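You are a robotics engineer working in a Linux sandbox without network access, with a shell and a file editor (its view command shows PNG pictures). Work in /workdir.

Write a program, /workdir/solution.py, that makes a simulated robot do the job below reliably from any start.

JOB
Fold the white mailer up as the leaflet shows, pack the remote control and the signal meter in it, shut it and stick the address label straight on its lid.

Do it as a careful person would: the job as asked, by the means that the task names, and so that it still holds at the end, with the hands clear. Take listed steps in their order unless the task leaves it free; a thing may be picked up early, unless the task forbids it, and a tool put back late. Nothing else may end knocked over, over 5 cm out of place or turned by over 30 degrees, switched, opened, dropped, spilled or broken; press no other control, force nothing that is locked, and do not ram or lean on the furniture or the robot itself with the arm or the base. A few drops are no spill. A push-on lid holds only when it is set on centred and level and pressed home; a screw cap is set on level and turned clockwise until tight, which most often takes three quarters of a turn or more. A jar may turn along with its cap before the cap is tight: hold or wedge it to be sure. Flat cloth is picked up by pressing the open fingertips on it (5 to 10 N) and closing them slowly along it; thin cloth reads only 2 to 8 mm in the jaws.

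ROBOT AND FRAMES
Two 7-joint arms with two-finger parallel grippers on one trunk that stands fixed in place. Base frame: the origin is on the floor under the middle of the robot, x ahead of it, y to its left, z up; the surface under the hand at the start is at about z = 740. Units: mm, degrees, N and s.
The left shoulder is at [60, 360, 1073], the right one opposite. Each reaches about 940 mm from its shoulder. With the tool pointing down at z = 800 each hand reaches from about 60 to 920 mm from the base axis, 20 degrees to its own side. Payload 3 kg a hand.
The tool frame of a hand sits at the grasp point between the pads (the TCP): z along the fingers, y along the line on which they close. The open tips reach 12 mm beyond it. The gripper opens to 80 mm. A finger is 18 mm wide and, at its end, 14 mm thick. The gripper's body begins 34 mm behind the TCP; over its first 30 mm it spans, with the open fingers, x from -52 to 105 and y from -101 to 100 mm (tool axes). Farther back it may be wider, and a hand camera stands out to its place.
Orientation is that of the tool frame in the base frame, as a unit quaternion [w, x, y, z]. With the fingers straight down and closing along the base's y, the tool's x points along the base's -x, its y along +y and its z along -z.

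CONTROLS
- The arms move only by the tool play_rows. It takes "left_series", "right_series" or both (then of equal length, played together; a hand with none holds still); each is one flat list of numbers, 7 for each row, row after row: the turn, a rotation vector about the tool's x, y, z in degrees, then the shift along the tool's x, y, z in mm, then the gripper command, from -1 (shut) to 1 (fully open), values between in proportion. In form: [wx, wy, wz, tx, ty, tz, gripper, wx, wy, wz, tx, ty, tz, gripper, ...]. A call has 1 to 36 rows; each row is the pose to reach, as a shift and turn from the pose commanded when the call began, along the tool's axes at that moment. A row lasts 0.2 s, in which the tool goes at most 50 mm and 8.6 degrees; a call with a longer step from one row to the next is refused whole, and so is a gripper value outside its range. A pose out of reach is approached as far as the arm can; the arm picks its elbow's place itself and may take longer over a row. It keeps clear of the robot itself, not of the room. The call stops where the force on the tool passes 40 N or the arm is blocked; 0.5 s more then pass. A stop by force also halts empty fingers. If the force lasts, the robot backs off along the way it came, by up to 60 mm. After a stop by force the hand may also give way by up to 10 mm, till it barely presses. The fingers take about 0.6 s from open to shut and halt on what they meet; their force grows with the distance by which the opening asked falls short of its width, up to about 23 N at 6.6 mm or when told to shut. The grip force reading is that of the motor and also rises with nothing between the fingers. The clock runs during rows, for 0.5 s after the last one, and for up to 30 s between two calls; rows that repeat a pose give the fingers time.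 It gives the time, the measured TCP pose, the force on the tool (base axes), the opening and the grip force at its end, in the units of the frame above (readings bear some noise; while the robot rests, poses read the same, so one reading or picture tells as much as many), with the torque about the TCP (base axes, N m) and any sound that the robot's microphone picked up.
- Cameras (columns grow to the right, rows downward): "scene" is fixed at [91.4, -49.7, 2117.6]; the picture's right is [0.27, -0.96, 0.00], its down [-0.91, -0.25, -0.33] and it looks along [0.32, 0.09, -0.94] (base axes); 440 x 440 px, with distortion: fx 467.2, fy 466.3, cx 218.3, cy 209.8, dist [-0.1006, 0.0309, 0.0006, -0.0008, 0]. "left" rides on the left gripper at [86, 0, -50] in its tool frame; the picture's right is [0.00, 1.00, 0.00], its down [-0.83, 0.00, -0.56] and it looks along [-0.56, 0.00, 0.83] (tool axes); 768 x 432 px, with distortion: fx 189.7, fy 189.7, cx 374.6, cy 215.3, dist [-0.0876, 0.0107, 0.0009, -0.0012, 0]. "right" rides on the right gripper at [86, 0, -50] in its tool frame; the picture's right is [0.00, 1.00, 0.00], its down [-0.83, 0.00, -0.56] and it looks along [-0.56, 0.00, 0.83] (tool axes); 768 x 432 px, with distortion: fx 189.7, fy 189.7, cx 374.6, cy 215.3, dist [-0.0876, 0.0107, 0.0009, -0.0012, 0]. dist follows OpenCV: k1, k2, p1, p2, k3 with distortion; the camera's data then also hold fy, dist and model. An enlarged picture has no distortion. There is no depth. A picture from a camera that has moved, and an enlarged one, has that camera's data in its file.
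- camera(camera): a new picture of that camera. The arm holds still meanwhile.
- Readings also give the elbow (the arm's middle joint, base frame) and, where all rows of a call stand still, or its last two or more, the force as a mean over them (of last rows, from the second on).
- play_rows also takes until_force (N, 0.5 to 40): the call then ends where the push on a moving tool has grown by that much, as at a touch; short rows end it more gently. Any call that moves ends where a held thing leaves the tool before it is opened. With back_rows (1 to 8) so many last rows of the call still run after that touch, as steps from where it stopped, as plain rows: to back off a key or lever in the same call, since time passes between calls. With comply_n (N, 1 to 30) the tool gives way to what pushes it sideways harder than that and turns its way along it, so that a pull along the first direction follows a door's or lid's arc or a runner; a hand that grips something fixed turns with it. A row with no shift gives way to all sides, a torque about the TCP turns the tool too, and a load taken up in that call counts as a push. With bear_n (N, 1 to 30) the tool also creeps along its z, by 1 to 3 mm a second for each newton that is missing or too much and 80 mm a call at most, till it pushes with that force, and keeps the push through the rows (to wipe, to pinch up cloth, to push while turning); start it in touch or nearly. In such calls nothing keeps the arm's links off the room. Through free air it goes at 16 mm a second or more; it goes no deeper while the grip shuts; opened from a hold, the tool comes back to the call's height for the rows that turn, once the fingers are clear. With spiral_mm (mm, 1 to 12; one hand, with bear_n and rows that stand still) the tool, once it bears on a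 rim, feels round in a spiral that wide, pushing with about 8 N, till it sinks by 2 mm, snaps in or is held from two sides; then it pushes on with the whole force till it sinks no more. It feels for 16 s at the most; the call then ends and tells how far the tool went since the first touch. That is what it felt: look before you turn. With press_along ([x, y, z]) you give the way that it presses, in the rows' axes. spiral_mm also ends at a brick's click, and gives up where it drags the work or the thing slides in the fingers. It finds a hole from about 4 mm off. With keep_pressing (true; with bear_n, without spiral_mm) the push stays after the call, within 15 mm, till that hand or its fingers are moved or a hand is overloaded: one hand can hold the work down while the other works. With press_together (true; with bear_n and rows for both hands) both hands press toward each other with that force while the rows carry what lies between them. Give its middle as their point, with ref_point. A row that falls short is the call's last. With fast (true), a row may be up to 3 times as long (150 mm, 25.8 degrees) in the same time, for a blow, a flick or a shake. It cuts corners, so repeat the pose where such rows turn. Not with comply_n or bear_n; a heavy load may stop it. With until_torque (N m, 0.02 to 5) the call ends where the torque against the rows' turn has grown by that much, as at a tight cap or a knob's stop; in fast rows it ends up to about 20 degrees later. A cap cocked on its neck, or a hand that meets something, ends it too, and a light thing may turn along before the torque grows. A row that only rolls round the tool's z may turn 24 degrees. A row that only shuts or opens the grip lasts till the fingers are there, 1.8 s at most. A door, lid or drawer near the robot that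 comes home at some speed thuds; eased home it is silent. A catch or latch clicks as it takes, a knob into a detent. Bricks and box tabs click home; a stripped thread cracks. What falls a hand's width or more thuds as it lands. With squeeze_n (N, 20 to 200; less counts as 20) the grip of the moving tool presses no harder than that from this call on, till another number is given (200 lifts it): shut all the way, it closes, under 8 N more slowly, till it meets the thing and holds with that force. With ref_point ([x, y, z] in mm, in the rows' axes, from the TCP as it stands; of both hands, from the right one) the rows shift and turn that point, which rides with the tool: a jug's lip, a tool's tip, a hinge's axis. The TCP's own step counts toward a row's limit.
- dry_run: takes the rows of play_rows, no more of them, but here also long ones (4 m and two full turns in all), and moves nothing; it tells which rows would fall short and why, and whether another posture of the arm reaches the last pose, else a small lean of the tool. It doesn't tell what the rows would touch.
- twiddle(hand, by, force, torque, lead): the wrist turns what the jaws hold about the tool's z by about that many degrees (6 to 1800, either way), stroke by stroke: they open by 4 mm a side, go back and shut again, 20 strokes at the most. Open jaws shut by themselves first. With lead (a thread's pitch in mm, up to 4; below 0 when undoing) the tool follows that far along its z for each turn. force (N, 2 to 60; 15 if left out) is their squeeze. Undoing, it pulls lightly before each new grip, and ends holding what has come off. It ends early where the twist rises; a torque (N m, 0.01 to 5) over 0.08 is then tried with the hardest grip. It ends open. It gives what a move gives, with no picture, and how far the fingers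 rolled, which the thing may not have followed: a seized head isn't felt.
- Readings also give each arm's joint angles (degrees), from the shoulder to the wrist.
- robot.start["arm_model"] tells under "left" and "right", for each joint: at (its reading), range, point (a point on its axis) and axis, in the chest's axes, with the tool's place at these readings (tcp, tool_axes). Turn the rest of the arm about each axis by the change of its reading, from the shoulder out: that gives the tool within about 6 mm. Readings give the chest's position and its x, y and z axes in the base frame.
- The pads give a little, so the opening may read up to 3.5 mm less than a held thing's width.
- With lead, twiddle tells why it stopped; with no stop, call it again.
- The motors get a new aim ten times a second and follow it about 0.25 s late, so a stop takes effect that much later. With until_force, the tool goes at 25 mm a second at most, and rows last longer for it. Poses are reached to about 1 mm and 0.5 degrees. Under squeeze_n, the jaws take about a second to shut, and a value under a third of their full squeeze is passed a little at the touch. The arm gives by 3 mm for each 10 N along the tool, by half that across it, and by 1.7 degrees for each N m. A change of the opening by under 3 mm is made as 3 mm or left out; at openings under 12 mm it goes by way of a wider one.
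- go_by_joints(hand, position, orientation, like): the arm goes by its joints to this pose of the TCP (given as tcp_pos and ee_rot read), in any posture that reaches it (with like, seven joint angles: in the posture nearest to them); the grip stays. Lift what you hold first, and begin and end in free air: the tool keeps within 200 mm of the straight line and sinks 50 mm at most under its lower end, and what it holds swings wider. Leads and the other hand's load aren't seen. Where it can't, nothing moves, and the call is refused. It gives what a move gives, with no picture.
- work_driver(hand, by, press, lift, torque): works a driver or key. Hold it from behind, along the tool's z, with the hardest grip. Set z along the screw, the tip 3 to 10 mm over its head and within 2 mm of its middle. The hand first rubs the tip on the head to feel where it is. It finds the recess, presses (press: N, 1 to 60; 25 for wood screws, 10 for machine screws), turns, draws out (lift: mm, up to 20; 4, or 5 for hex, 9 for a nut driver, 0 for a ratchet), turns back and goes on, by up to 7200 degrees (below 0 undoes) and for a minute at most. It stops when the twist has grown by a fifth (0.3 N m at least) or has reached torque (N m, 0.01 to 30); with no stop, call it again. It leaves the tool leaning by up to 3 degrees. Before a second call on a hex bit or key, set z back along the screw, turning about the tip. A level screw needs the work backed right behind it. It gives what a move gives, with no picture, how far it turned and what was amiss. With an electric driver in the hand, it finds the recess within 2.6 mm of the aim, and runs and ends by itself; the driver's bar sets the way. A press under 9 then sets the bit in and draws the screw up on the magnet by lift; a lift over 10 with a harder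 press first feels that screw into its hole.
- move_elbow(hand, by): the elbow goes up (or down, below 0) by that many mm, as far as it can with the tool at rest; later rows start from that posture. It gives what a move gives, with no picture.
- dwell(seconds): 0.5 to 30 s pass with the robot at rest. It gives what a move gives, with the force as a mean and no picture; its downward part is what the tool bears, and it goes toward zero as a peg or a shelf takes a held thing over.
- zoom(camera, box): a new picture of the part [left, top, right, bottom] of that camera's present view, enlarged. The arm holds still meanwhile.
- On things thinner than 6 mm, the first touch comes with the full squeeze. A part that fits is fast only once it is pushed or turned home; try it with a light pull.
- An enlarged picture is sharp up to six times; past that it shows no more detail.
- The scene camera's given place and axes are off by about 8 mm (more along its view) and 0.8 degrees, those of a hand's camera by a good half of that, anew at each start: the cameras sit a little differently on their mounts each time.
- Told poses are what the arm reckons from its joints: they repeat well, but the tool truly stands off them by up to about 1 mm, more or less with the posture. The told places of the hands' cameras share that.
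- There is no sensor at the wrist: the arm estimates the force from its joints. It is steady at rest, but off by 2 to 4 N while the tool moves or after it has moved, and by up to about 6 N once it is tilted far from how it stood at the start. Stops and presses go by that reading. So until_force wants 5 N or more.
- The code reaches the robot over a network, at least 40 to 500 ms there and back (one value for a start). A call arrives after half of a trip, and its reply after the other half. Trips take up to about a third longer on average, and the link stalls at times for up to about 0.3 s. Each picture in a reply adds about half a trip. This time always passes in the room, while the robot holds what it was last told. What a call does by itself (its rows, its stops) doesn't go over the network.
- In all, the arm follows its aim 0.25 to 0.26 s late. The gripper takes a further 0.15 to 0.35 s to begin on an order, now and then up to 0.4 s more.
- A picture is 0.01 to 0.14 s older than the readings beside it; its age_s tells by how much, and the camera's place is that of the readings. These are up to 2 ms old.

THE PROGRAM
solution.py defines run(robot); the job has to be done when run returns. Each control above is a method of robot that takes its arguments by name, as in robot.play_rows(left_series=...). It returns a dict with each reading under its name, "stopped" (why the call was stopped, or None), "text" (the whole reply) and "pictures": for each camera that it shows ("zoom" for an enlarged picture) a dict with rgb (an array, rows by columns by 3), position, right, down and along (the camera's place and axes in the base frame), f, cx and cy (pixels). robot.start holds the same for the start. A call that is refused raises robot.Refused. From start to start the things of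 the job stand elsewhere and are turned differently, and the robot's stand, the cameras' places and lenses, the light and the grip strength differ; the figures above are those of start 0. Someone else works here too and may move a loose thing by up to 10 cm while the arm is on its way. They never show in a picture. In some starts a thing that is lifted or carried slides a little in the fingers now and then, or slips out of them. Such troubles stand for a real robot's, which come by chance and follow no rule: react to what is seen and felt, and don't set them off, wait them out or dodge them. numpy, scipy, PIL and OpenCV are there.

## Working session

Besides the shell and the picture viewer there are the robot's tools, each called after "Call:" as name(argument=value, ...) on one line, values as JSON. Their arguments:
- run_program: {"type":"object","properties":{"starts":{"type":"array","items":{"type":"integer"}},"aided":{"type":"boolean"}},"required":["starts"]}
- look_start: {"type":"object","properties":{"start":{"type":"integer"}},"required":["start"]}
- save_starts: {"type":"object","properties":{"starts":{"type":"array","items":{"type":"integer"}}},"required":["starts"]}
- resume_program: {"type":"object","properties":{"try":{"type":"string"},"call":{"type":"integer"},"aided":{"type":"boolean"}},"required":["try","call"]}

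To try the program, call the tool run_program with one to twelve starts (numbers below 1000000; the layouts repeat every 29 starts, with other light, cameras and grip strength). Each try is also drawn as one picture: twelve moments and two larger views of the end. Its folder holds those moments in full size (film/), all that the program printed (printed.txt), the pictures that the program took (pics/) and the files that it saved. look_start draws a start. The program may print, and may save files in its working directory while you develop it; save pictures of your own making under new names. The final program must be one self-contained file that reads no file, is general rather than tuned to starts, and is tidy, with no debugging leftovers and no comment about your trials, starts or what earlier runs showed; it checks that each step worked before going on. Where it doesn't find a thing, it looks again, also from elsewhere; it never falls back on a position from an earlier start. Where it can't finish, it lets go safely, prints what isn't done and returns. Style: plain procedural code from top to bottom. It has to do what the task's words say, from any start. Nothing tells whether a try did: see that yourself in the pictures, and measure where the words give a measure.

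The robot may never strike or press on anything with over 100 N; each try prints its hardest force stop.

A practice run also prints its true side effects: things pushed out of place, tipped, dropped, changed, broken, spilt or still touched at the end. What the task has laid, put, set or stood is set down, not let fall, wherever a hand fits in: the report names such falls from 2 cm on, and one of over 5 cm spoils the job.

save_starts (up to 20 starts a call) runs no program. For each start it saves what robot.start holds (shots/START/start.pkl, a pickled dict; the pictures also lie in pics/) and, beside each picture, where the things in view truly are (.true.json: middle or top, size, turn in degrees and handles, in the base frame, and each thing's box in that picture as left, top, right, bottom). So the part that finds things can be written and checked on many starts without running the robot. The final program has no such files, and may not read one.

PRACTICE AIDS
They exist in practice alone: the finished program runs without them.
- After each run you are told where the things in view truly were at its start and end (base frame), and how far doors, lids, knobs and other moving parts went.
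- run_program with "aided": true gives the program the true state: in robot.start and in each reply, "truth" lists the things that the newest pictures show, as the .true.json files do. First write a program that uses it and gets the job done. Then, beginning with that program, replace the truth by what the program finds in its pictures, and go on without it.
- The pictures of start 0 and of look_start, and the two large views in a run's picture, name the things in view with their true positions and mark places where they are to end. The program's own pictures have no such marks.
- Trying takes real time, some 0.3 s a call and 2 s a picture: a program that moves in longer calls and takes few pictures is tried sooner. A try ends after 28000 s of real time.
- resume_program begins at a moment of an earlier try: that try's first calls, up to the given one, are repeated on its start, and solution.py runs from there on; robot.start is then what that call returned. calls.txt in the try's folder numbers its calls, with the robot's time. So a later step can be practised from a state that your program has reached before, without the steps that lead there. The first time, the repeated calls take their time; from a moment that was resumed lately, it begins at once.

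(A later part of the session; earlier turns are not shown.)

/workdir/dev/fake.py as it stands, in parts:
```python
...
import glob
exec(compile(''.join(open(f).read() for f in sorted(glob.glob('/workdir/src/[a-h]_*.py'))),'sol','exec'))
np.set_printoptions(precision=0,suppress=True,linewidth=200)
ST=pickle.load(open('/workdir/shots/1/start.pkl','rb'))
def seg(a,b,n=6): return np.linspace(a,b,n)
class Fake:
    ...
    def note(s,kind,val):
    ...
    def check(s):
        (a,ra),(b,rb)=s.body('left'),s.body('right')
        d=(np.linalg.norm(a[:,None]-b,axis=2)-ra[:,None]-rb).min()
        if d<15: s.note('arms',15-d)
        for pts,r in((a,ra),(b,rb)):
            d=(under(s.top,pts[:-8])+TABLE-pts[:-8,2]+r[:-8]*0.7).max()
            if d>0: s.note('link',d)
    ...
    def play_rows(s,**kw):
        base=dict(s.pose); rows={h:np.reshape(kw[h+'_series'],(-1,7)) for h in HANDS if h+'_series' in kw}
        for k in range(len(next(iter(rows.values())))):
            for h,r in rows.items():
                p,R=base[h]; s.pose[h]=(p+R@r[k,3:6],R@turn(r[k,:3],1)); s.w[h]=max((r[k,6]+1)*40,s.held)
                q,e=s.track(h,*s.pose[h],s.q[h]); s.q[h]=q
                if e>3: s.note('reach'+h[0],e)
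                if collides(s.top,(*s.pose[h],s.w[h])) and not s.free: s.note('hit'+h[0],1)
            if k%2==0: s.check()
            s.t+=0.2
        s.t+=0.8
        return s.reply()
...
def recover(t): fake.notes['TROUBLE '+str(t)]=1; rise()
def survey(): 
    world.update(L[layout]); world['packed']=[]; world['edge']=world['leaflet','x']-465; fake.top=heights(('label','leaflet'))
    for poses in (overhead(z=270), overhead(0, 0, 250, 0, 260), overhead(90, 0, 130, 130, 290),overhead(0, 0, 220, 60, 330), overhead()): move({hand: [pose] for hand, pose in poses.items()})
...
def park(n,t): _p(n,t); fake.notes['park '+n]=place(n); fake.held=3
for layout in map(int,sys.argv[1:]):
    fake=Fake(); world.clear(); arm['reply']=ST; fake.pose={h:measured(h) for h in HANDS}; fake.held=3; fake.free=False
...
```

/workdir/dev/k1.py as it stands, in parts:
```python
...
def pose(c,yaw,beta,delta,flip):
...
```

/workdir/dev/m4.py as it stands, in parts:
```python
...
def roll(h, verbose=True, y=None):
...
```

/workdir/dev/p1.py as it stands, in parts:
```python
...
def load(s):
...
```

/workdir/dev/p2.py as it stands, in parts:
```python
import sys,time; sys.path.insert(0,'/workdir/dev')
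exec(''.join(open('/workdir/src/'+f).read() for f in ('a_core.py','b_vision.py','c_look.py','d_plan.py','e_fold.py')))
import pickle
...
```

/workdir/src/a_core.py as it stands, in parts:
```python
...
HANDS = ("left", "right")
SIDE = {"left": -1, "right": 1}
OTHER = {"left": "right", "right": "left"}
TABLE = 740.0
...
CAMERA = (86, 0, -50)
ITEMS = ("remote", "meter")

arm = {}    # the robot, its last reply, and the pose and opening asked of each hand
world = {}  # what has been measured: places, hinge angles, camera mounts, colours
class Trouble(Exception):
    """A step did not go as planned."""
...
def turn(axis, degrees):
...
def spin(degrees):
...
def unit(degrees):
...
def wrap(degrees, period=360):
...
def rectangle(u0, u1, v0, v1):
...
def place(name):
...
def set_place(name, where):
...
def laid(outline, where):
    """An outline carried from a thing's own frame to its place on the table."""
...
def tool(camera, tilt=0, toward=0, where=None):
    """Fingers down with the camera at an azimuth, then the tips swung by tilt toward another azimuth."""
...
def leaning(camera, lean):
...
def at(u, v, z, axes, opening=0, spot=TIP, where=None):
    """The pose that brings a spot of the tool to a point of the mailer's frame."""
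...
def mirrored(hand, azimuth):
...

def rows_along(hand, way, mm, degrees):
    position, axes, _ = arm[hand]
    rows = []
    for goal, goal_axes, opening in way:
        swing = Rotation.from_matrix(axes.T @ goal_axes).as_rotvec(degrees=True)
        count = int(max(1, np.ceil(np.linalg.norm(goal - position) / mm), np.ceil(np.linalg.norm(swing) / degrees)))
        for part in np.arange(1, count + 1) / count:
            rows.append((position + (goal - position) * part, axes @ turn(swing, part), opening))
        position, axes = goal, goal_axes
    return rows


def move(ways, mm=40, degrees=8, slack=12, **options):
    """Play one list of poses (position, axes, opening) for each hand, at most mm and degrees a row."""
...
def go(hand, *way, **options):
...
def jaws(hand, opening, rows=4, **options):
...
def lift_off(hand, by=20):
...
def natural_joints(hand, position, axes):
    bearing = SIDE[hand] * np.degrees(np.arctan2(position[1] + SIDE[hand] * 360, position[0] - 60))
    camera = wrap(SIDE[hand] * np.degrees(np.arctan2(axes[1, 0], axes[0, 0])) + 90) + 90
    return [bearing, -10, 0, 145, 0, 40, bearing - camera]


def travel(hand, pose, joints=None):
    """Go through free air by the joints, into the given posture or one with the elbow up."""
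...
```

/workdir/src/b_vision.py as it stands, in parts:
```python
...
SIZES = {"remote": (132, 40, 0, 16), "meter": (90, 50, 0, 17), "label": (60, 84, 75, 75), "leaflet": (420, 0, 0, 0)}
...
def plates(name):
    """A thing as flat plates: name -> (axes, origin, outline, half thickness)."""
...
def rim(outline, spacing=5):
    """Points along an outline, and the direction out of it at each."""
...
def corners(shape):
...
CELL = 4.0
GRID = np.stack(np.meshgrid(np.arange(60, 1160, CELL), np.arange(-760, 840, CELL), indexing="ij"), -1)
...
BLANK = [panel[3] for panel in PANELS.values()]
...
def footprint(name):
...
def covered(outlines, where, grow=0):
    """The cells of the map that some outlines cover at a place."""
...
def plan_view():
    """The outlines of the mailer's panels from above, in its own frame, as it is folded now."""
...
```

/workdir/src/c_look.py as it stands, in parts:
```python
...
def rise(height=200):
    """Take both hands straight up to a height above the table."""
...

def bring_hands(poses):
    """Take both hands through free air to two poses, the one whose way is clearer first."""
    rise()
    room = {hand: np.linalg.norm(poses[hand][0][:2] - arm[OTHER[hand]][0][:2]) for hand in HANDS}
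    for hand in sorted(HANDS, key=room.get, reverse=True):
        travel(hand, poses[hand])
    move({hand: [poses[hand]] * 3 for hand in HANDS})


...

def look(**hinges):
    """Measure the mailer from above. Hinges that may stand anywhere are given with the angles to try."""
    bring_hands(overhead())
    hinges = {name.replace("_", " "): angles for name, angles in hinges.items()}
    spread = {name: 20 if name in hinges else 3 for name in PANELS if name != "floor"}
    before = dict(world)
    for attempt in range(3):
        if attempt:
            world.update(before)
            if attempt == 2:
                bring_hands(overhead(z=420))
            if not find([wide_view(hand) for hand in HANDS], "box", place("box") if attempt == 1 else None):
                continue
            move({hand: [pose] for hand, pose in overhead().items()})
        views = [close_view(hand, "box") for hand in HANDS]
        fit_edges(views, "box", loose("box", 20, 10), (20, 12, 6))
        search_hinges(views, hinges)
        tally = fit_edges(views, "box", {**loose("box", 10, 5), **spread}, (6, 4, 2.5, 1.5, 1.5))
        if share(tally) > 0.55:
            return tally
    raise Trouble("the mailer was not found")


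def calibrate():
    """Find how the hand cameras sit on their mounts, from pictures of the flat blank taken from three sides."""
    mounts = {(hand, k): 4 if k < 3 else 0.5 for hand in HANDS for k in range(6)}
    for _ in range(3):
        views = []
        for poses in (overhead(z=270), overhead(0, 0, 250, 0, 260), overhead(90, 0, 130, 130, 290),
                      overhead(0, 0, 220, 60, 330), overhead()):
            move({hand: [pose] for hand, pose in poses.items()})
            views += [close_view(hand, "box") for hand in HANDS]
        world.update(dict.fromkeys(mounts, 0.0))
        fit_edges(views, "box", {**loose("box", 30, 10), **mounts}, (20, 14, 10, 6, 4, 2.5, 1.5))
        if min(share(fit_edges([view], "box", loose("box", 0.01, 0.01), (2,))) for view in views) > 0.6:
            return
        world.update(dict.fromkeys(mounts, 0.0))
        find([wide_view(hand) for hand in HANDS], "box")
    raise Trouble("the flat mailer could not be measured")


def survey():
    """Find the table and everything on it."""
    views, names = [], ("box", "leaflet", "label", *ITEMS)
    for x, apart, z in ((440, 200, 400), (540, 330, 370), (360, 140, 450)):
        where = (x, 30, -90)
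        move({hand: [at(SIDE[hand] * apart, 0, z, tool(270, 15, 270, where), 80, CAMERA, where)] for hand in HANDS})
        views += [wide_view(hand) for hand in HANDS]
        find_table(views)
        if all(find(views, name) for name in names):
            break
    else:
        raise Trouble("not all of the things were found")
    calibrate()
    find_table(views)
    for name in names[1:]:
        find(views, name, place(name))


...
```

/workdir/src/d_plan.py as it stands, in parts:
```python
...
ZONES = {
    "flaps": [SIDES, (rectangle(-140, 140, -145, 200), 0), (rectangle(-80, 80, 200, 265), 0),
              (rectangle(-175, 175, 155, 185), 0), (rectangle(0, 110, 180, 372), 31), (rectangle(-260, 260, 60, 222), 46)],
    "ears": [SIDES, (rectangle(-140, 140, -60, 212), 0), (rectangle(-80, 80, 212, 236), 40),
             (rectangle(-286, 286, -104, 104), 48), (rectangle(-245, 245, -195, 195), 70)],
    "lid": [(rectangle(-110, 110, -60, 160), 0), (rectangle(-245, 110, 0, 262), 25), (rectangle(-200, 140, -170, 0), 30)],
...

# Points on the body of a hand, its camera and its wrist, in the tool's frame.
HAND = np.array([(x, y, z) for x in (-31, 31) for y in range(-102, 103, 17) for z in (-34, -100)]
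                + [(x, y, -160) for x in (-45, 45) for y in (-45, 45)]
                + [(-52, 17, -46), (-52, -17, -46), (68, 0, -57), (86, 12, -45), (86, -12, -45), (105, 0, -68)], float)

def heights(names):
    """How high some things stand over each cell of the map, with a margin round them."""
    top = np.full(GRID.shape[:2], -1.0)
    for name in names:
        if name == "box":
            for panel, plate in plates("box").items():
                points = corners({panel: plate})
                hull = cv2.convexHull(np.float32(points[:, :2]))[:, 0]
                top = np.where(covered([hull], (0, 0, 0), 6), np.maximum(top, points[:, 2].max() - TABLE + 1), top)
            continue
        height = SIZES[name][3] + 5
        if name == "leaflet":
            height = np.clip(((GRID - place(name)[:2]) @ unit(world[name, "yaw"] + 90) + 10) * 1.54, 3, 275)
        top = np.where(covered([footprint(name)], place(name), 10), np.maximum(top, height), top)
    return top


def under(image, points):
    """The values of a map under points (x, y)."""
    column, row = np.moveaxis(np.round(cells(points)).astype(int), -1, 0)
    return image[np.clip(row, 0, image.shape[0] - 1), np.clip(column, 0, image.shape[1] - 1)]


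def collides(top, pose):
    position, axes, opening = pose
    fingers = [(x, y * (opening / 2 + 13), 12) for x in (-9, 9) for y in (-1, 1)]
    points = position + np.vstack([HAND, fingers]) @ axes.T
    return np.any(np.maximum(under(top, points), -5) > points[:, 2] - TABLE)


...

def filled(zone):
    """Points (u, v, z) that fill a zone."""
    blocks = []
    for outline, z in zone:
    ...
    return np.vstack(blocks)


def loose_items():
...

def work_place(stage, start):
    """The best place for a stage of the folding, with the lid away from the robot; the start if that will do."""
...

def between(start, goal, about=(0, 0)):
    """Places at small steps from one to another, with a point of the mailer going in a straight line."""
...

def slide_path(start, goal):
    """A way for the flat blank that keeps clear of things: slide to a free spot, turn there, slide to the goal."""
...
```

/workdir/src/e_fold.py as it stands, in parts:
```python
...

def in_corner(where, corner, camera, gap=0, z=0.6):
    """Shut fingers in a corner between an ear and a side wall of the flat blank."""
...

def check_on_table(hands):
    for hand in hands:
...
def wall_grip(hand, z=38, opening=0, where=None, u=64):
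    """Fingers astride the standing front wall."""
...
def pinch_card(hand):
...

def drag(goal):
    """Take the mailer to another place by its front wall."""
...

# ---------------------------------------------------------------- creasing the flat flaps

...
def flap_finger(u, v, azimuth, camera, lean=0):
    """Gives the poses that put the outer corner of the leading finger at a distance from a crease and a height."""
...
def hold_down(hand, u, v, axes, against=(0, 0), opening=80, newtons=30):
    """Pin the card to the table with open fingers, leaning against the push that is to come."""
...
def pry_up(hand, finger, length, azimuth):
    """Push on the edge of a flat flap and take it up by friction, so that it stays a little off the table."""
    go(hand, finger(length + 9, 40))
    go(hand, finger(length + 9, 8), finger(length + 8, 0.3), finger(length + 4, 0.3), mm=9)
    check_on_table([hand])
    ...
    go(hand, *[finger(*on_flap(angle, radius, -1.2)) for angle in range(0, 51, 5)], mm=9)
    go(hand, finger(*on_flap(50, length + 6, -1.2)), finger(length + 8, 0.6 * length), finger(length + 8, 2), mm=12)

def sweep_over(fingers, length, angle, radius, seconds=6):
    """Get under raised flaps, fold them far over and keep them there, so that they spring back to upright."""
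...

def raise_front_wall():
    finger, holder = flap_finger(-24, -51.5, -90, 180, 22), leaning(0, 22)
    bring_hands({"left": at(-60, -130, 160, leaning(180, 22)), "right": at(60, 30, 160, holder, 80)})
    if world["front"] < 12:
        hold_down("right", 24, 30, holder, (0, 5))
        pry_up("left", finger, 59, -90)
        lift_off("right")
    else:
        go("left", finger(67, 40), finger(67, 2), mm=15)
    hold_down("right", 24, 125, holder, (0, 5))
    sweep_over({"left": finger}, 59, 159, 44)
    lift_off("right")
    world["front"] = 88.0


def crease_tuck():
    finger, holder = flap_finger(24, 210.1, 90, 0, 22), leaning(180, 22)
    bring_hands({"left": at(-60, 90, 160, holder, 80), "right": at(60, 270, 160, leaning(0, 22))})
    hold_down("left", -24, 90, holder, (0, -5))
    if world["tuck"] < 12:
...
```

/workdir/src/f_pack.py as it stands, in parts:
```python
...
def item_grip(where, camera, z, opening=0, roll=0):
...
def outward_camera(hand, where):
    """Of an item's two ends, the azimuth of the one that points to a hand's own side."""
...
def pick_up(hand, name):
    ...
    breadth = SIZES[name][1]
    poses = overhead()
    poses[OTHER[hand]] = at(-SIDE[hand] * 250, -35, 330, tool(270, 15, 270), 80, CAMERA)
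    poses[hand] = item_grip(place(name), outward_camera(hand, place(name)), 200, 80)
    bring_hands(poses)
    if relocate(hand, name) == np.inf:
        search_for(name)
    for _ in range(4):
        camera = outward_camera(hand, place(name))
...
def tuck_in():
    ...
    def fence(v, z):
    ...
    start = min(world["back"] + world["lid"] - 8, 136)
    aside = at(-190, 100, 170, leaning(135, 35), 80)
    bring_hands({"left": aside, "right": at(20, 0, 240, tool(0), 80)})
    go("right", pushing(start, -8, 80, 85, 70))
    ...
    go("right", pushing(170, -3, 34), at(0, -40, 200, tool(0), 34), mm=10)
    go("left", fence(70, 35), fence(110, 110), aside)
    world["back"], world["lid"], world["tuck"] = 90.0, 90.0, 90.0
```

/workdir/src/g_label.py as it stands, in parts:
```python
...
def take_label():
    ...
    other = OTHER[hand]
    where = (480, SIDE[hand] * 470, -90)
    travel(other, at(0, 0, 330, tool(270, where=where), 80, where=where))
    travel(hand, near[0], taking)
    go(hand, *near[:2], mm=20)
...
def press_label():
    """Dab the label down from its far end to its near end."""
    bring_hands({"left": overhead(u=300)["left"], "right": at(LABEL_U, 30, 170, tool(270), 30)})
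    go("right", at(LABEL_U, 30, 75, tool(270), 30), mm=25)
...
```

```bash
cd /workdir && grep -h "shift(\|zfold(" runs/04[3-9]*/solution.py runs/05*/solution.py | grep -v "^def" | sort | uniq -c; sed -n 1,200p dev/kin.py | head -40; python - <<'EOF'
import pickle,numpy as np
L=pickle.load(open('/workdir/dev/layouts.pkl','rb'))
for s,w in L.items():
    print(s,' | '.join('%4.0f %4.0f %4.0f'%tuple(w[n,k] for k in('x','y','yaw')) for n in('box','leaflet','label','remote','meter')))
EOF
```

```text
      1     begin(robot); refit(); ends(); tuck_and_wings(); zfold(430)
import numpy as np, pickle
from scipy.spatial.transform import Rotation as Rot
st=pickle.load(open('/workdir/shots/1/start.pkl','rb'))
CH=np.array(st['chest position']); CA=np.array(st['chest axes']).T
def rod(a,t):
    K=np.array([[0,-a[2],a[1]],[a[2],0,-a[0]],[-a[1],a[0],0]])
    return np.eye(3)+np.sin(t)*K+(1-np.cos(t))*K@K
def fk(h,q,st=st):
    m=st['arm_model'][h]; R=np.eye(3); t=np.zeros(3); P=[];A=[]
    for p,a,d in zip(m['point'],m['axis'],np.radians(np.array(q)-m['at'])):
        p=np.array(p,float);a=np.array(a,float);a/=np.linalg.norm(a)
        P.append(R@p+t);A.append(R@a)
        Q=rod(a,d); t=t+R@(p-Q@p); R=R@Q
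    return R@np.array(m['tcp'])+t+CH, R@np.array(m['tool_axes']).T, np.array(P)+CH, np.array(A)
def ik(h,p,R,q0,it=60,margin=6):
    m=st['arm_model'][h]; lim=np.array(m['range']); q=np.array(q0,float)
    for i in range(it):
        p1,R1,P,A=fk(h,q)
        e=np.r_[(p-p1)/300,Rot.from_matrix(R@R1.T).as_rotvec()]
        if np.abs(e).max()<2e-3: return q
        J=np.c_[np.cross(A,p1-P)/300,A].T
        w=np.ones(7)
        for _ in range(2):
            Jw=J*w; d=np.degrees(Jw.T@np.linalg.solve(Jw@Jw.T+0.003*np.eye(6),e))*w
            stuck=((q<=lim[:,0]+margin+.01)&(d<0))|((q>=lim[:,1]-margin-.01)&(d>0))
            if not stuck.any(): break
            w[stuck]=0
        d*=min(1,25/np.abs(d).max()); q=np.clip(q+d,lim[:,0]+margin,lim[:,1]-margin)
    return None
if __name__=='__main__':
    np.set_printoptions(precision=2,suppress=True)
    print(st['arm_model']['left'].keys(), st['arm_model']['left']['tool_axes'],st['arm_model']['left']['tcp'])
    for h,q in (('left',[23,42,31,112,34,3,-74]),('right',[58,-99,-122,151,-164,33,-40])):
        p,R,P,A=fk(h,q); print(p,R,P,sep='\n')
0  462  -11  -79 |  780  128  -86 |  621 -303 -112 |  485  487 -155 |  632  237  -94
1  380  -50  -88 |  692  -76  -86 |  560 -399  -82 |  443  286 -112 |  667  296 -174
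2  530  139  -89 |  856  144  -96 |  754 -183  -80 |  548  489   56 |  679  461  164
3  510  158  -72 |  856   84  -88 |  709 -274  -88 |  634  424   76 |  753  358  175
4  476 -114 -117 |  764  -60  -90 |  686 -390  -91 |  515  335   50 |  653  264 -165
5  465   13 -164 |  768   40  -94 |  641 -383  -99 |  457  347   11 |  597  201  -18
6  560  108   57 |  716  160  -92 |  608 -239  -93 |  354  369   37 |  561  431  -84
7  602    6   62 |  800   -8  -92 |  501 -385  -76 |  725  408   68 |  492  307   11
8  370 -142  -89 |  724  -20  -90 |  622 -359  -86 |  603  197  171 |  340  211 -119
9  468   69 -150 |  748  -20  -98 |  585 -319  -55 |  390  382 -140 |  709  356 -154
10  604  136  -89 |  876  236  -92 |  661 -220  -91 |  505  563  176 |  683  539 -175
11  557  174 -114 |  856  100  -88 |  700  -87 -122 |  772  422   70 |  564  462  -13
12  471   92  128 |  768   20  -92 |  574 -310  -95 |  476  346   66 |  656  240   19
13  553   56  117 |  728   64  -88 |  378 -199 -104 |  345  275  -38 |  477  367   39
14  370  -59 -112 |  688  -88  -88 |  445 -445 -112 |  393  247  159 |  559  126  -14
15  450   -2  169 |  716   28  -88 |  441 -396 -114 |  366  236  131 |  552  160  -10
16  440 -111  -92 |  808    4  -86 |  692 -338  -89 |  578  228   97 |  643  380 -121
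17  496   13  -48 |  800  -12  -88 |  665 -408  -82 |  548  282  178 |  491  427   17
18  381  101  -94 |  692   76  -84 |  545 -353  -91 |  432  408  112 |  566  459  159
19  454  -74  -77 |  724  -40  -90 |  542 -364 -119 |  504  194  137 |  346  265  107
20  465   95   58 |  708   28  -90 |  558 -246  -54 |  536  320 -159 |  608  451   25
21  555  104  166 |  828   72  -90 |  523 -337 -114 |  488  390  -57 |  770  356    7
22  455  -64  -82 |  724  -48  -96 |  482 -362 -114 |  557  352  -95 |  555  186  -90
23  446  103   42 |  720   -8  -94 |  389 -262  -61 |  455  452   10 |  573  334  104
24  569  152  136 |  828  164  -90 |  533 -291  -53 |  555  496  103 |  739  428 -125
25  386  164 -126 |  700   60  -86 |  614 -254 -119 |  384  361 -180 |  460  480  -10
26  445   71  135 |  672   64  -78 |  602 -282  -87 |  331  466  -35 |  471  260  -35
27  527   46  120 |  764   24  -88 |  679 -301  -77 |  557  291  170 |  607  410  -75
28  523   97  108 |  792   12  -96 |  716 -306 -106 |  541  389  -55 |  719  380   51
```

```bash
cd /workdir && grep  "shift(" runs/0[0-6]*/solution.py | grep -v "def shift" | cut -c1-170; grep -l "zfold(430" runs/*/solution.py; for f in $(grep -l "zfold(430" runs/*/solution.py); do cat $(dirname $f)/printed.txt | cut -c1-200; done
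```

```text
runs/028_start1/solution.py:    shift(335, -20, -90)
runs/029_start1/solution.py:    shift(335, -20, -90)
runs/043_start1/solution.py
runs/067_start1/solution.py
 [337.0, -20.0, 742.0] -90.0  
hold [ 0.7 -5.7 29.5] [-0.8  3.5 29.7] [17.1 29.5  6.2]
z [-0.9 -0.9  0.7]
push 6.9 ov 4.6
F [-2.3 -9.4  4.6]
lifted [337.0, -20.0, 741.0] -90.0  fw=46
rest [337.0, -20.0, 741.0] -90.0  fw=19
hold [ 2.6 -6.1 30. ] [ 0.2  1.6 28. ] [ 17.4 126.    6.5]
F [ -1.1 -13.5  10.3]
held [336.0, -21.0, 741.0] -90.0  fw=152 lfe=-40 rfe=-40
rest [336.0, -21.0, 742.0] -90.0  fw=88 lfe=-17 rfe=-17
 [334.0, -21.0, 742.0] -90.0  fw=88
hold [-1.3 -6.1 29.5] [-0.6 -3.6 31.4] [-17.9  90.2   6. ]
z [-0.2 -0.5 -1. ]
push 7.4 ov 4.4
F [-0.7  7.2  0.3]
lifted [334.0, -21.0, 741.0] -90.0  tf=48 fw=88
rest [334.0, -21.0, 742.0] -90.0  tf=19 fw=88
F [-0.2  3.   1.7]
held [334.0, -21.0, 741.0] -90.0  tf=112 fw=88
rest [334.0, -21.0, 741.0] -90.0  tf=65 fw=88
 [334.0, -21.0, 742.0] -90.0  tf=65 fw=88 lfe=-17
F [-9.8  1.   1.5] [10.4 -0.4  1.7]
F [-8.2 -0.2  5.3] [ 9.4 -1.7  3.7]
lifted [334.0, -20.0, 742.0] -90.0  rlw=43 llw=44 tf=65
rest [334.0, -20.0, 742.0] -90.0  llw=17 rlw=17 tf=65
F [-1.  -0.1  1.6] [ 0.7 -1.   2.2]
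held [331.0, -20.0, 742.0] -90.0  rlw=152 llw=150 tf=65
rest [330.0, -21.0, 742.0] -90.0  rlw=89 llw=88 tf=65
dragged [430.0, -20.0, 742.0] -90.0  rlw=90 tf=65 lfe=-17
posture l t=130 tip [-110.4   -4.   141.4] err [-0.3 -0.4  0.3] re 0.4 F [0.4 1.3 1.3] w 80.0 [ 22   1  14 151 -18  21  52]
NOTE {'left hand out of reach, approached as far as the arm can': 'row 1 (row 1: the arm would meet the other arm; short by 18.0 mm and 3.0 degrees)'}
OFF l t=131 tip [-100.5   -4.9  132.8] err [-60.5  12.8  50.8] re 12.1 F [-0.4  0.9  1.3] w 80.0 [ 23   3  14 151 -25  18  60]
OFF r t=131 tip [ 84.5 136.2   6. ] err [ 0.  -0.4  0.5] re 0.4 F [-0.8 -1.  -0.6] w 2.8 [ 35  35  -7 121  11  24  19]
 337 -20 -90  
hold [ 1.1 -5.8 31.3] [-0.7  3.6 28.4] [16.6 29.4  6.5]
z [-0.8  0.8  0.1]
push 8.0 ov 4.2
F [-1.6 -8.5  4.2]
lifted 337 -20 -90  fw=48
rest 337 -20 -90  fw=20
hold [ 3.  -8.4 30.8] [-1.8  2.1 29.7] [ 17.6 125.4   6.2]
F [ -2.5 -14.9  10.2]
held 336 -21 -90  fw=152 lfe=-40 rfe=-40
rest 336 -21 -90  fw=88 lfe=-17 rfe=-17
 334 -21 -90  fw=88
hold [-1.6 -4.5 30.8] [ 0.4 -4.6 30.8] [-17.7  89.8   5.9]
z [-0.4  1.4  1.7]
push 7.5 ov 4.4
F [ 1.1  8.3 -0.2]
lifted 333 -21 -90  tf=46 fw=88
rest 333 -21 -90  tf=19 fw=88
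OFF l t=78 tip [-17.9  88.7   6.1] err [-0.1 -1.2  0.3] re 0.8 F [ -2.1 -11.3  32.3] w 78.2 [ -78  -50  126  131  103   47 -119]
OFF r t=78 tip [ 17.4 238.5  35.4] err [ 0.1 11.2 18.2] re 1.0 F [-3.4 19.5 29.6] w 77.3 [  29   35    3  117   47   24 -102]
```

```bash
cd /workdir && python - <<'EOF'
import re
def sub(p,a,b,n=1):
    p='/workdir/src/'+p; s=open(p).read(); assert s.count(a)>=1,(p,a); open(p,'w').write(s.replace(a,b) if n==0 else s.replace(a,b,n))
def cut(p,a,b,new):
    p='/workdir/src/'+p; s=open(p).read(); i=s.index(a); j=s.index(b,i) if b else len(s); open(p,'w').write(s[:i]+new+s[j:])
sub('a_core.py','''ITEMS = ("remote", "meter")
''','''SHOULDER = {"left": np.array([60, 360, 1073.0]), "right": np.array([60, -360, 1073.0])}
SQUARE = (0, 0, -90)  # a frame in which u is the robot's right and v is straight ahead
ITEMS = ("remote", "meter")
''')
sub('a_core.py','''def rows_along(hand, way, mm, degrees):''','''def off_shoulder(hand, position, axes):
    """A position moved away from the shoulder, where the elbow cannot bend far enough for an upright hand."""
    wrist = position - 210 * axes[:, 2] - SHOULDER[hand]
    distance = np.linalg.norm(wrist[:2])
    short = 88 + np.sqrt(max(0, 210 ** 2 - wrist[2] ** 2)) - distance
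    return position + np.append(wrist[:2] / distance, 0) * max(0, short) * (axes[2, 2] < -0.9)


def rows_along(hand, way, mm, degrees):''')
sub('a_core.py','''            rows.append((position + (goal - position) * part, axes @ turn(swing, part), opening))
''','''            turned = axes @ turn(swing, part)
            rows.append((off_shoulder(hand, position + (goal - position) * part, turned), turned, opening))
''')
sub('a_core.py','''    position, axes, opening = pose
    x, y, z, w =''','''    position, axes = off_shoulder(hand, *pose[:2]), pose[1]
    x, y, z, w =''')
sub('a_core.py','''np.arctan2(position[1] + SIDE[hand] * 360, position[0] - 60))''','''np.arctan2(*(position - SHOULDER[hand])[1::-1]))''')
cut('c_look.py','def bring_hands','def look(','''def watching(hand, x, y, z=330, camera=270, tilt=15):
    """The pose that holds a hand's camera over a point of the table."""
    return at(-y, x, z, tool(mirrored(hand, camera), tilt, 270, SQUARE), 80, CAMERA, SQUARE)


def aside(hand):
    return watching(hand, 440, -SIDE[hand] * 340)


def bring_hands(poses):
    """Take both hands through free air to two poses, the one whose way is clearer first."""
    rise()
    room = {hand: np.linalg.norm(poses[hand][0][:2] - arm[OTHER[hand]][0][:2]) for hand in HANDS}
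    first, second = sorted(HANDS, key=room.get, reverse=True)
    try:
        travel(first, poses[first])
    except arm["robot"].Refused:
        travel(second, aside(second))
        travel(first, poses[first])
    travel(second, poses[second])
    move({hand: [poses[hand]] * 3 for hand in HANDS})


def overhead(camera=270, tilt=15, apart=135, ahead=-35, z=330):
    """Poses that hold the two cameras left and right above the middle of the mailer."""
    points = corners(plates("box"))
    x, y, _ = (points.min(axis=0) + points.max(axis=0)) / 2
    return {hand: watching(hand, x + ahead, y - SIDE[hand] * apart, z, camera, tilt) for hand in HANDS}


''')
sub('c_look.py','''        where = (x, 30, -90)
        move({hand: [at(SIDE[hand] * apart, 0, z, tool(270, 15, 270, where), 80, CAMERA, where)] for hand in HANDS})
''','''        move({hand: [watching(hand, x, 30 - SIDE[hand] * apart, z)] for hand in HANDS})
''')
cut('d_plan.py','def heights','def under','''def heights(names, margin=10):
    """How high some things stand over each cell of the map, with a margin round them."""
    top = np.full(GRID.shape[:2], -1.0)
    for name in names:
        if name == "box":
            for panel, plate in plates("box").items():
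                points = corners({panel: plate})
                hull = cv2.convexHull(np.float32(points[:, :2]))[:, 0]
                top = np.maximum(top, np.where(covered([hull], (0, 0, 0), 6), points[:, 2].max() - TABLE + 1, -1))
            continue
        height = SIZES[name][3] + 5
        if name == "leaflet":
            height = np.clip(((GRID - place(name)[:2]) @ unit(world[name, "yaw"] + 90) + margin) * 1.4, 3, 275)
        top = np.maximum(top, np.where(covered([footprint(name)], place(name), margin), height, -1))
    return top


''')
cut('d_plan.py','def collides','def filled','''def hand_points(axes, opening):
    """Points on a hand and its fingertips, from the TCP, along the base's axes."""
    fingers = [(x, y * (opening / 2 + 13), 12) for x in (-9, 9) for y in (-1, 1)]
    return np.vstack([HAND, fingers]) @ axes.T


def collides(top, pose):
    points = pose[0] + hand_points(*pose[1:])
    return np.any(under(top, points) > points[:, 2] - TABLE)


def within_reach(hand, pose):
    distance = np.linalg.norm((pose[0] - SHOULDER[hand])[:2])
    return 290 < distance < 820 and -195 < natural_joints(hand, *pose[:2])[6] < 105


''')
cut('d_plan.py','def work_place','def between','''def spread_over(outline, places):
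    """An outline laid at each of many places."""
    places = np.array(places)
    cosine, sine = unit(places[:, 2])[..., None]
    u, v = outline[:, :2].T
    return places[:, None, :2] + np.stack([cosine * u - sine * v, sine * u + cosine * v], -1)


def work_place(stage, start):
    """The best place for a stage of the folding, with the lid away from the robot; the start if that will do."""
    points = filled(ZONES[stage])
    nearest = max(world["edge"] + 75, {"flaps": 326, "ears": 425}.get(stage, 400))
    grid = np.meshgrid(np.arange(nearest + 5, 640, 8), np.arange(-120, 240, 8), (-100, -90, -80))
    options = [(np.stack(grid, -1).reshape(-1, 3), 12, 30)]
    if abs(wrap(start[2] + 90)) < 13 and start[0] > nearest:
        options.append((start[None], 6, -10))
    best = (np.inf, None)
    for places, margin, cost in options:
        spots = spread_over(points, places)
        depths = [np.maximum(0, (under(heights(names, margin), spots) - points[:, 2]).max(axis=1))
                  for names in (("label", "leaflet"), *zip(loose_items()))]
        cost = (cost + 3 * abs(wrap(places[:, 2] + 90)) + 0.25 * abs(places[:, 0] - (500 if stage == "lid" else 450))
                + 0.004 * places[:, 1] ** 2 + 0.05 * np.linalg.norm(places[:, :2] - start[:2], axis=1)
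                + 15 * depths[0] + sum(45 * (depth > 0) for depth in depths[1:]))
        if cost.min() < best[0]:
            best = (cost.min(), places[np.argmin(cost)])
    return best[1]


''')
cut('d_plan.py','def slide_path',None,'''def stances():
    """For each hand and each side for its camera, the cells of the map on which its shut fingers can stand."""
    top, found = heights(("label", "leaflet"), 14), {}
    for hand in HANDS:
        distance = np.linalg.norm(GRID - SHOULDER[hand][:2], axis=-1)
        for camera in (270, 315, 0, 240, 45):
            free = (distance > 278) & (distance < 820) & (GRID[..., 0] > 230)
            for x, y, z in hand_points(tool(mirrored(hand, camera), where=SQUARE), 0):
                free &= np.roll(top, (-round(x / CELL), -round(y / CELL)), (0, 1)) <= z + 12
            found[hand, camera] = free
    return found


def strokes(path, stands):
    """Split a path into stretches, each made with the fingers in two opposite corners: (grips, places) each."""
    spots = spread_over(CORNERS * (154, 68), path)
    found, first = [], 0
    while first < len(path) - 1:
        options = []
        for right, left in zip(range(4), (2, 3, 0, 1)):
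            apart = spots[first:, left, 1] - spots[first:, right, 1]
            grips, length = {}, len(path)
            for hand, corner in (("right", right), ("left", left)):
                runs = {camera: np.append(under(free, spots[first:, corner]) & (apart > -20), False).argmin()
                        for (owner, camera), free in stands.items() if owner == hand}
                camera = max(runs, key=runs.get)
                grips[hand] = (CORNERS[corner], tool(mirrored(hand, camera), where=SQUARE))
                length = min(length, runs[camera])
            options.append((length, apart[:length + 1].min(), grips))
        length, _, grips = max(options, key=lambda option: option[:2])
        if length < 2:
            return None
        found.append((grips, path[first:first + length]))
        first += length - 1
    return found


def plan_slide(start, goal):
    """Strokes that take the flat blank clear of things: slide it to a free spot, turn it there, slide it on."""
    middle = (0, 45)
    outline = np.vstack([rim(panel, 14)[0] for panel in BLANK if np.ptp(panel, axis=0).min() > 14])
    gaps = [cv2.distanceTransform(np.uint8(~covered([footprint(name)], place(name))), cv2.DIST_L2, 5) * CELL
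            for name in ("label", "leaflet", *loose_items())]
    gaps[1] = np.minimum(gaps[1], np.maximum(GRID[..., 0] - 180, 0))
    short, paths = wrap(goal[2] - start[2]), []
    for swing in (short, short - np.sign(short) * 360)[:1 + (abs(short) > 120)]:
        end = np.array([*goal[:2], start[2] + swing])
        paths.append([start] + between(start, end, middle))
        for x in np.arange(max(world["edge"] + 110, 380), world["leaflet", "x"] - 180, 25):
            for y in range(-100, 230, 30):
                first, second = (np.array([*((x, y) - laid(middle, (0, 0, yaw))), yaw]) for yaw in (start[2], end[2]))
                paths.append([start] + between(start, first) + between(first, second, middle) + between(second, end))
    best, stands = (np.inf, None), stances()
    for path in paths:
        spots = spread_over(outline, path[1:])
        room = [under(gap, spots).min(axis=1) for gap in gaps]
        cost = (len(path) + sum(np.sum(np.maximum(0, 16 - gap) ** 2) / 8 for gap in room[:2])
                + sum(25 * (gap.min() < 10) for gap in room[2:]))
        if cost < best[0] and (plan := strokes(path, stands)):
            best = min(best, (cost + 10 * len(plan), plan), key=lambda option: option[0])
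    if best[1] is None:
        raise Trouble("the blank cannot be taken hold of")
    return best[1]


def room_taken(stage, where, path):
    """The cells that have to be free of loose things for a stage and for the way to it."""
    taken = covered([outline for outline, z in ZONES[stage] if z < 25], where, 4)
    fingers = [rectangle(139, 174, 52, 88) * corner for corner in CORNERS if world["front"] < 60]
    for step in path:
        taken |= covered(plan_view() + fingers, step, 6)
    return taken
''')
sub('d_plan.py','''# Points on the body''','''CORNERS = np.array([(1, -1), (1, 1), (-1, 1), (-1, -1)])

# Points on the body''')
cut('e_fold.py','def in_corner','def check_on_table','''def in_corner(where, corner, axes, gap, z):
    """Shut fingers in a corner between an ear and a side wall of the flat blank."""
    half = abs(spin(where[2]).T @ axes)[:2, :2] @ (9, 13)
    return at(*corner * (half + (140.2, 53.8) + gap), z, axes, 0, where=where)


def slide_blank(grips, path):
    def both(places, *lifts):
        return {hand: [in_corner(where, *grip, *lift) for where in places for lift in lifts]
                for hand, grip in grips.items()}

    bring_hands({hand: way[0] for hand, way in both(path[:1], (5, 170)).items()})
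    move(both(path[:1], (5, 40)), mm=30)
    move(both(path[:1], (5, 8), (5, 3), (5, 0.3)), mm=9)
    check_on_table(HANDS)
    move(both(path[:1], (0, 0.6)), mm=4)
    move(both(path, (0, 0.6)), mm=16, degrees=4)
    move(both(path[-1:], (3, 0.6), (4, 5), (4, 60)), mm=25)
    set_place("box", path[-1])


''')
cut('e_fold.py','def drag','# ---------------------------------------------------------------- creasing','''def drag(path):
    """Take the mailer along a path by its front wall."""
    hand = "left" if path[0][1] + path[-1][1] < 0 and path[0][0] < 400 or path[0][1] > 90 else "right"
    bring_hands({hand: wall_grip(hand, 170, 40, u=30), OTHER[hand]: aside(OTHER[hand])})
    go(hand, wall_grip(hand, 75, 40, u=30))
    go(hand, wall_grip(hand, 38, 40, u=30), mm=12)
    pinch_card(hand)
    go(hand, *[wall_grip(hand, where=where, u=30) for where in path], mm=15)
    set_place("box", path[-1])
    jaws(hand, 30)
    go(hand, wall_grip(hand, 90, 30, u=30), mm=20)


def make_ready(stage):
    """Bring the mailer to a place with room for a stage, and move loose things out of that room."""
    for _ in range(9):
        start = place("box")
        goal = work_place(stage, start)
        path, plan = [], None
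        if world["front"] < 60 and np.any(goal != start):
            plan = plan_slide(start, goal)
            path = [where for _, places in plan for where in places]
        elif np.any(goal != start):
            path = between(start, (*goal[:2], start[2] + wrap(goal[2] - start[2])))
        taken = room_taken(stage, goal, path)
        in_the_way = [name for name in loose_items() if np.any(taken & covered([footprint(name)], place(name)))]
        if not in_the_way and not path:
            return
        try:
            if in_the_way:
                park(in_the_way[0], taken)
            elif plan:
                slide_blank(*plan[0])
            else:
                drag(path)
        except (Trouble, arm["robot"].Refused) as trouble:
            recover(trouble)
        look()
    raise Trouble("the mailer could not be brought to a free place")


''')
sub('e_fold.py','''    hand = "left" if path[0][1] + path[-1][1] < 0 and path[0][0] < 400 or path[0][1] > 90 else "right"
''','''    hand = max(HANDS, key=lambda hand: min(
        400 + (hand == "right"), *(np.linalg.norm((wall_grip(hand, where=where, u=100)[0] - SHOULDER[hand])[:2])
                                   for where in path)))
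''')
cut('e_fold.py','def raise_front_wall','def crease_tuck','''def raise_front_wall():
    hand = "left" if world["box", "y"] < 0 else "right"
    other, sign = OTHER[hand], SIDE[hand]
    finger, holder = flap_finger(sign * 24, -51.5, -90, mirrored(hand, 0), 22), leaning(mirrored(other, 0), 22)
    bring_hands({hand: at(sign * 45, -130, 160, leaning(mirrored(hand, 0), 22)),
                 other: at(-sign * 60, 30, 160, holder, 80)})
    if world["front"] < 12:
        hold_down(other, -sign * 24, 30, holder, (0, 5))
        pry_up(hand, finger, 59, -90)
        lift_off(other)
    else:
        go(hand, finger(65, 40), finger(65, 2), mm=15)
    hold_down(other, -sign * 24, 125, holder, (0, 5))
    sweep_over({hand: finger}, 59, 159, 44)
    lift_off(other)
    world["front"] = 88.0


''')
sub('e_fold.py','''    go(hand, finger(length + 9, 40))
    go(hand, finger(length + 9, 8), finger(length + 8, 0.3), finger(length + 4, 0.3), mm=9)''','''    go(hand, finger(length + 5, 40))
    go(hand, finger(length + 5, 8), finger(length + 5, 0.3), finger(length + 3, 0.3), mm=9)''')
sub('e_fold.py','''finger(length + 8, 0.6 * length), finger(length + 8, 2), mm=12)''','''finger(length + 5, 0.6 * length), finger(length + 5, 2), mm=12)''')
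sub('f_pack.py','''    poses = overhead()
    poses[OTHER[hand]] = at(-SIDE[hand] * 250, -35, 330, tool(270, 15, 270), 80, CAMERA)
    poses[hand] = item_grip(place(name), outward_camera(hand, place(name)), 200, 80)
    bring_hands(poses)
''','''    bring_hands({hand: item_grip(place(name), outward_camera(hand, place(name)), 200, 80),
                 OTHER[hand]: aside(OTHER[hand])})
''')
sub('f_pack.py','''        where = (x, 30, -90)
        bring_hands({hand: at(SIDE[hand] * 280, 0, 400, tool(270, 15, 270, where), 80, CAMERA, where) for hand in HANDS})
''','''        bring_hands({hand: watching(hand, x, 30 - SIDE[hand] * 280, 400) for hand in HANDS})
''')
sub('g_label.py','''    poses = overhead()
    poses["left"] = at(-300, -35, 330, tool(270, 15, 270), 80, CAMERA)
    for _ in range(3):
        where = (*place("label")[:2], -90)
        poses["right"] = at(0, -10, 270, tool(270, 15, 270, where), 80, CAMERA, where)
        bring_hands(poses)
''','''    for _ in range(3):
        bring_hands({"left": aside("left"), "right": watching("right", *place("label")[:2] - (10, 0), 270)})
''')
sub('g_label.py','''    where = (480, SIDE[hand] * 470, -90)
    travel(other, at(0, 0, 330, tool(270, where=where), 80, where=where))
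''','''    travel(other, watching(other, 420, SIDE[hand] * 470, 400))
''')
sub('g_label.py','overhead(u=300)["left"]','aside("left")')
sub('f_pack.py','''    aside = at(-190, 100, 170, leaning(135, 35), 80)
    bring_hands({"left": aside,''','''    waiting = at(-190, 100, 170, leaning(135, 35), 80)
    bring_hands({"left": waiting,''')
sub('f_pack.py','fence(110, 110), aside)','fence(110, 110), waiting)')
EOF
python - <<'EOF'
import pickle,numpy as np
L=pickle.load(open('/workdir/dev/layouts.pkl','rb'))
for s,w in L.items():
    if 'fixed' not in w:
        a=np.radians(w['box','yaw']+90); w['box','x']-=4*np.cos(a); w['box','y']-=4*np.sin(a); w['fixed']=1
pickle.dump(L,open('/workdir/dev/layouts.pkl','wb'))
EOF
sed -i "s/world\['edge'\]=world\['leaflet','x'\]-465/world['edge']=max(244,world['leaflet','x']-465)/; s/if collides(s.top,(\*s.pose\[h\],s.w\[h\])) and not s.free: s.note('hit'+h\[0\],1)/P=s.pose[h][0]+hand_points(s.pose[h][1],s.w[h]); t=under(s.top,P); d=np.where(t>0,t+TABLE-P[:,2],0).max()\n                if d>0 and not s.free: s.note('hit'+h[0],d)/; s/fake.top=heights(('label','leaflet'))/fake.top=heights(('label','leaflet'),2)/" dev/fake.py
cat >> dev/fake.py <<'EOF'
EOF
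python - <<'EOF'
p='/workdir/dev/fake.py'; s=open(p).read()
s=s.replace("for layout in map","""_s=slide_blank
def slide_blank(g,p): _s(g,p); fake.notes['S%d'%len(fake.notes)]=place('box')
_d=drag
def drag(p): _d(p); fake.notes['D%d'%len(fake.notes)]=place('box')
for layout in map""").replace("if d<15: s.note('arms',15-d)","if d<-2: s.note('arms',-d)")
open(p,'w').write(s)
EOF
(python dev/fake.py $(seq 0 14) > /tmp/f1.txt 2>&1 &  python dev/fake.py $(seq 15 28) > /tmp/f2.txt 2>&1; wait); cat /tmp/f1.txt /tmp/f2.txt | grep -v "^The m" | sed 's/\. / /g; s/\.\]/]/g; s/  */ /g'
```

```text
0 t=819 S0=[395 32 -90] D1=[446 16 -90] right (45, 0, -1)=2 lay_label:arms=21
1 t=874 S0=[ 331 -8 -100] D1=[446 -24 -90] park remote=[ 444 392 -157] D3=[413 0 -90] survey:reachr=49 right (45, 0, -1)=2 lay_label:arms=21
2 t=801 S0=[471 24 -90] crease_tuck:hitr=5 take_label:gor=25 take_label:reachr=25 right (36, 0, -1)=2 lay_label:arms=7
3 t=800 S0=[471 64 -90] right (36, 0, -1)=2 lay_label:arms=7
4 t=821 S0=[395 -8 -90] D1=[446 0 -90] right (45, 0, -1)=2 lay_label:arms=21
5 t=822 S0=[391 -8 -90] D1=[446 0 -90] right (38, 15, -1)=2 lay_label:arms=4
6 t=852 S0=[411 39 -25] S1=[339 0 -90] raise_front_wall:reachr=55 D3=[446 80 -90] right (36, 0, -1)=2 lay_label:arms=7
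7 t=828 S0=[496 -30 -24] S1=[431 0 -90] survey:reachr=11 right (45, 0, 1)=2 lay_label:arms=21
8 t=853 S0=[355 -80 -90] park meter=[ 364 408 -119] D2=[446 -8 -90] right (45, 0, -1)=2 lay_label:arms=21
9 t=824 S0=[371 40 -90] D1=[446 48 -90] right (45, 0, 1)=2 lay_label:arms=21
10 t=822 S0=[491 120 -90] crease_tuck:reachr=19 survey:reachr=13 D3=[491 8 -90] right (36, 0, -1)=2 lay_label:arms=7
11 t=871 S0=[ 471 184 -100] D1=[ 471 80 -100] D2=[471 8 -90] D3=[503 104 -90] tuck_in:arms=9 right (54, 0, -1)=2 lay_label:arms=30
12 t=881 park remote=[476 392 21] S1=[419 61 205] S2=[399 32 270] D3=[438 16 270] left (45, 0, -1)=2 lay_label:arms=21
13 t=961 park remote=[380 472 -38] park meter=[540 440 39] S2=[461 151 205] S3=[359 128 270] D4=[446 168 270] D5=[517 152 280] D6=[461 96 270] left (45, 0, -1)=2 lay_label:gor=14 lay_label:arms=23
14 t=886 S0=[ 331 -56 -100] D1=[438 -64 -90] D2=[405 -32 -90] D3=[437 -56 -90] D4=[421 -8 -90] survey:reachr=30 right (41, -30, 1)=2 lay_label:arms=9
15 t=916 park meter=[556 392 -10] S1=[339 -32 280] raise_front_wall:reachl=113 survey:reachl=42 park remote=[380 376 176] D5=[446 0 270] D6=[453 24 270] left (45, 0, -1)=2 lay_label:arms=21
16 t=798 S0=[431 -32 -90] survey:reachr=21 right (38, -15, -1)=2 lay_label:arms=11
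17 t=797 S0=[431 0 -90] survey:reachr=11 right (36, 0, -1)=2 lay_label:arms=7
18 t=845 S0=[331 8 -90] raise_front_wall:reachr=58 D2=[446 16 -90] D3=[413 0 -90] survey:reachr=49 right (45, 0, -1)=2 lay_label:arms=21
19 t=853 S0=[ 347 -24 -100] park remote=[508 376 182] D2=[454 0 -90] right (45, 0, -1)=2 lay_label:arms=21
20 t=904 park remote=[ 444 424 -159] S1=[411 69 -25] S2=[331 104 -90] D3=[438 120 -90] D4=[413 8 -90] survey:reachr=45 right (45, 0, 1)=2 lay_label:arms=21
21 t=824 S0=[451 8 270] D1=[443 24 270] right (45, 0, -1)=2 lay_label:arms=21
22 t=875 S0=[339 0 -80] park meter=[460 392 -90] D2=[446 0 -90] D3=[437 16 -90] right (45, 0, -1)=2 lay_label:arms=21
23 t=947 park meter=[604 424 104] S1=[436 99 -25] S2=[351 112 -90] D3=[470 136 -90] D4=[501 120 -80] D5=[469 72 -90] D6=[453 8 -90] left (54, 0, -1)=3 lay_label:arms=30
24 t=872 S0=[499 146 204] S1=[451 88 270] D2=[443 104 270] D3=[499 8 270] tuck_in:reachl=126 survey:reachl=125 right (45, 0, 1)=2 lay_label:arms=21
25 t=882 park:reachl=96 park remote=[ 332 472 -270] make_ready:reachl=70 S3=[339 8 -90] raise_front_wall:reachr=55 D5=[446 64 -90] D6=[429 8 -90] right (54, 0, -1)=2 lay_label:arms=30
26 t=928 S0=[411 1 205] S1=[331 -40 270] raise_front_wall:reachl=92 survey:reachl=27 park meter=[476 392 -35] D5=[430 56 280] D6=[453 8 270] D7=[413 0 280] survey:reachr=51 left (45, 0, -1)=2 lay_label:arms=21
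27 t=849 S0=[443 52 205] S1=[395 8 270] D2=[446 8 270] right (36, 0, -1)=2 lay_label:arms=7
28 t=851 S0=[451 79 205] S1=[415 8 270] D2=[446 0 270] right (36, 0, -1)=2 lay_label:arms=7
```

```bash
cd /workdir && python - <<'EOF'
p='/workdir/dev/fake.py'; s=open(p).read()
s=s.replace("""                if e>3: s.note('reach'+h[0],e)""","""                if e>3:
                    s.note('reach'+h[0],e)
                    if V and e>s.last+8: s.last=e; print('  reach',h,round(e),s.pose[h][0],q,[f.name+':'+str(f.lineno) for f in traceback.extract_stack()[-6:-2]])
                elif k==0: s.last=0""").replace("s.t=0","s.t=0; s.last=0").replace("ST=pickle","import os; V=os.environ.get('V')\nST=pickle",1)
open(p,'w').write(s)
EOF
V=1 python dev/fake.py 15 18 24 25 2 | grep reach | cut -c1-190 | awk 'NR%3==1' | head -30
```

```text
  reach left 16 [206. -19. 852.] [164.  -7. -96. 168.   8.  -9. -22.] ['achieve:1612', 'raise_front_wall:1051', 'pry_up:1019', 'go:167']
  reach left 92 [209. -33. 778.] [164. -12. -98. 169.  16.  -8. -33.] ['achieve:1612', 'raise_front_wall:1051', 'pry_up:1020', 'go:167']
  reach left 42 [205. -34. 876.] [ 164.  -39.  -85.  155.   88.  -33. -105.] ['achieve:1615', 'look:67', 'bring_hands:633', 'rise:619']
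  reach right 12 [205. -18. 833.] [ 164.  -16. -100.  171.   19.  -14.  -49.] ['achieve:1612', 'raise_front_wall:1051', 'pry_up:1019', 'go:167']
  reach right 54 [211. -14. 756.] [ 164.  -56. -108.  159.   60.  -33. -112.] ['fold_box:1623', 'achieve:1612', 'raise_front_wall:1056', 'sweep_over:1037']
18 t=845 S0=[331.   8. -90.] raise_front_wall:reachr=58 D2=[446.  16. -90.] D3=[413.   0. -90.] survey:reachr=49 right (45, 0, -1)=2 lay_label:arms=21
  reach left 61 [613. 105. 886.] [  16.   86.   -9.    6.   35.  126. -136.] ['shut_box:1647', 'achieve:1612', 'tuck_in:1385', 'go:167']
  reach left 126 [604. 203. 920.] [   9.   84.  -61.    6.   88.  129. -125.] ['shut_box:1647', 'achieve:1612', 'tuck_in:1385', 'go:167']
  reach left 47 [341. 458. 882.] [  58.  -99.  -85.  165.  -89.  104. -209.] ['park:81', 'park:1290', 'carry:1248', 'go:167']
  reach right 11 [212. -19. 833.] [ 164.  -17. -101.  170.   21.  -14.  -51.] ['achieve:1612', 'raise_front_wall:1051', 'pry_up:1019', 'go:167']
25 t=882 park:reachl=96 park remote=[ 332.  472. -270.] make_ready:reachl=70 S3=[339.   8. -90.] raise_front_wall:reachr=55 D5=[446.  64. -90.] D6=[429.   8. -90.] right (54, 0, -1)=2 lay_la
```

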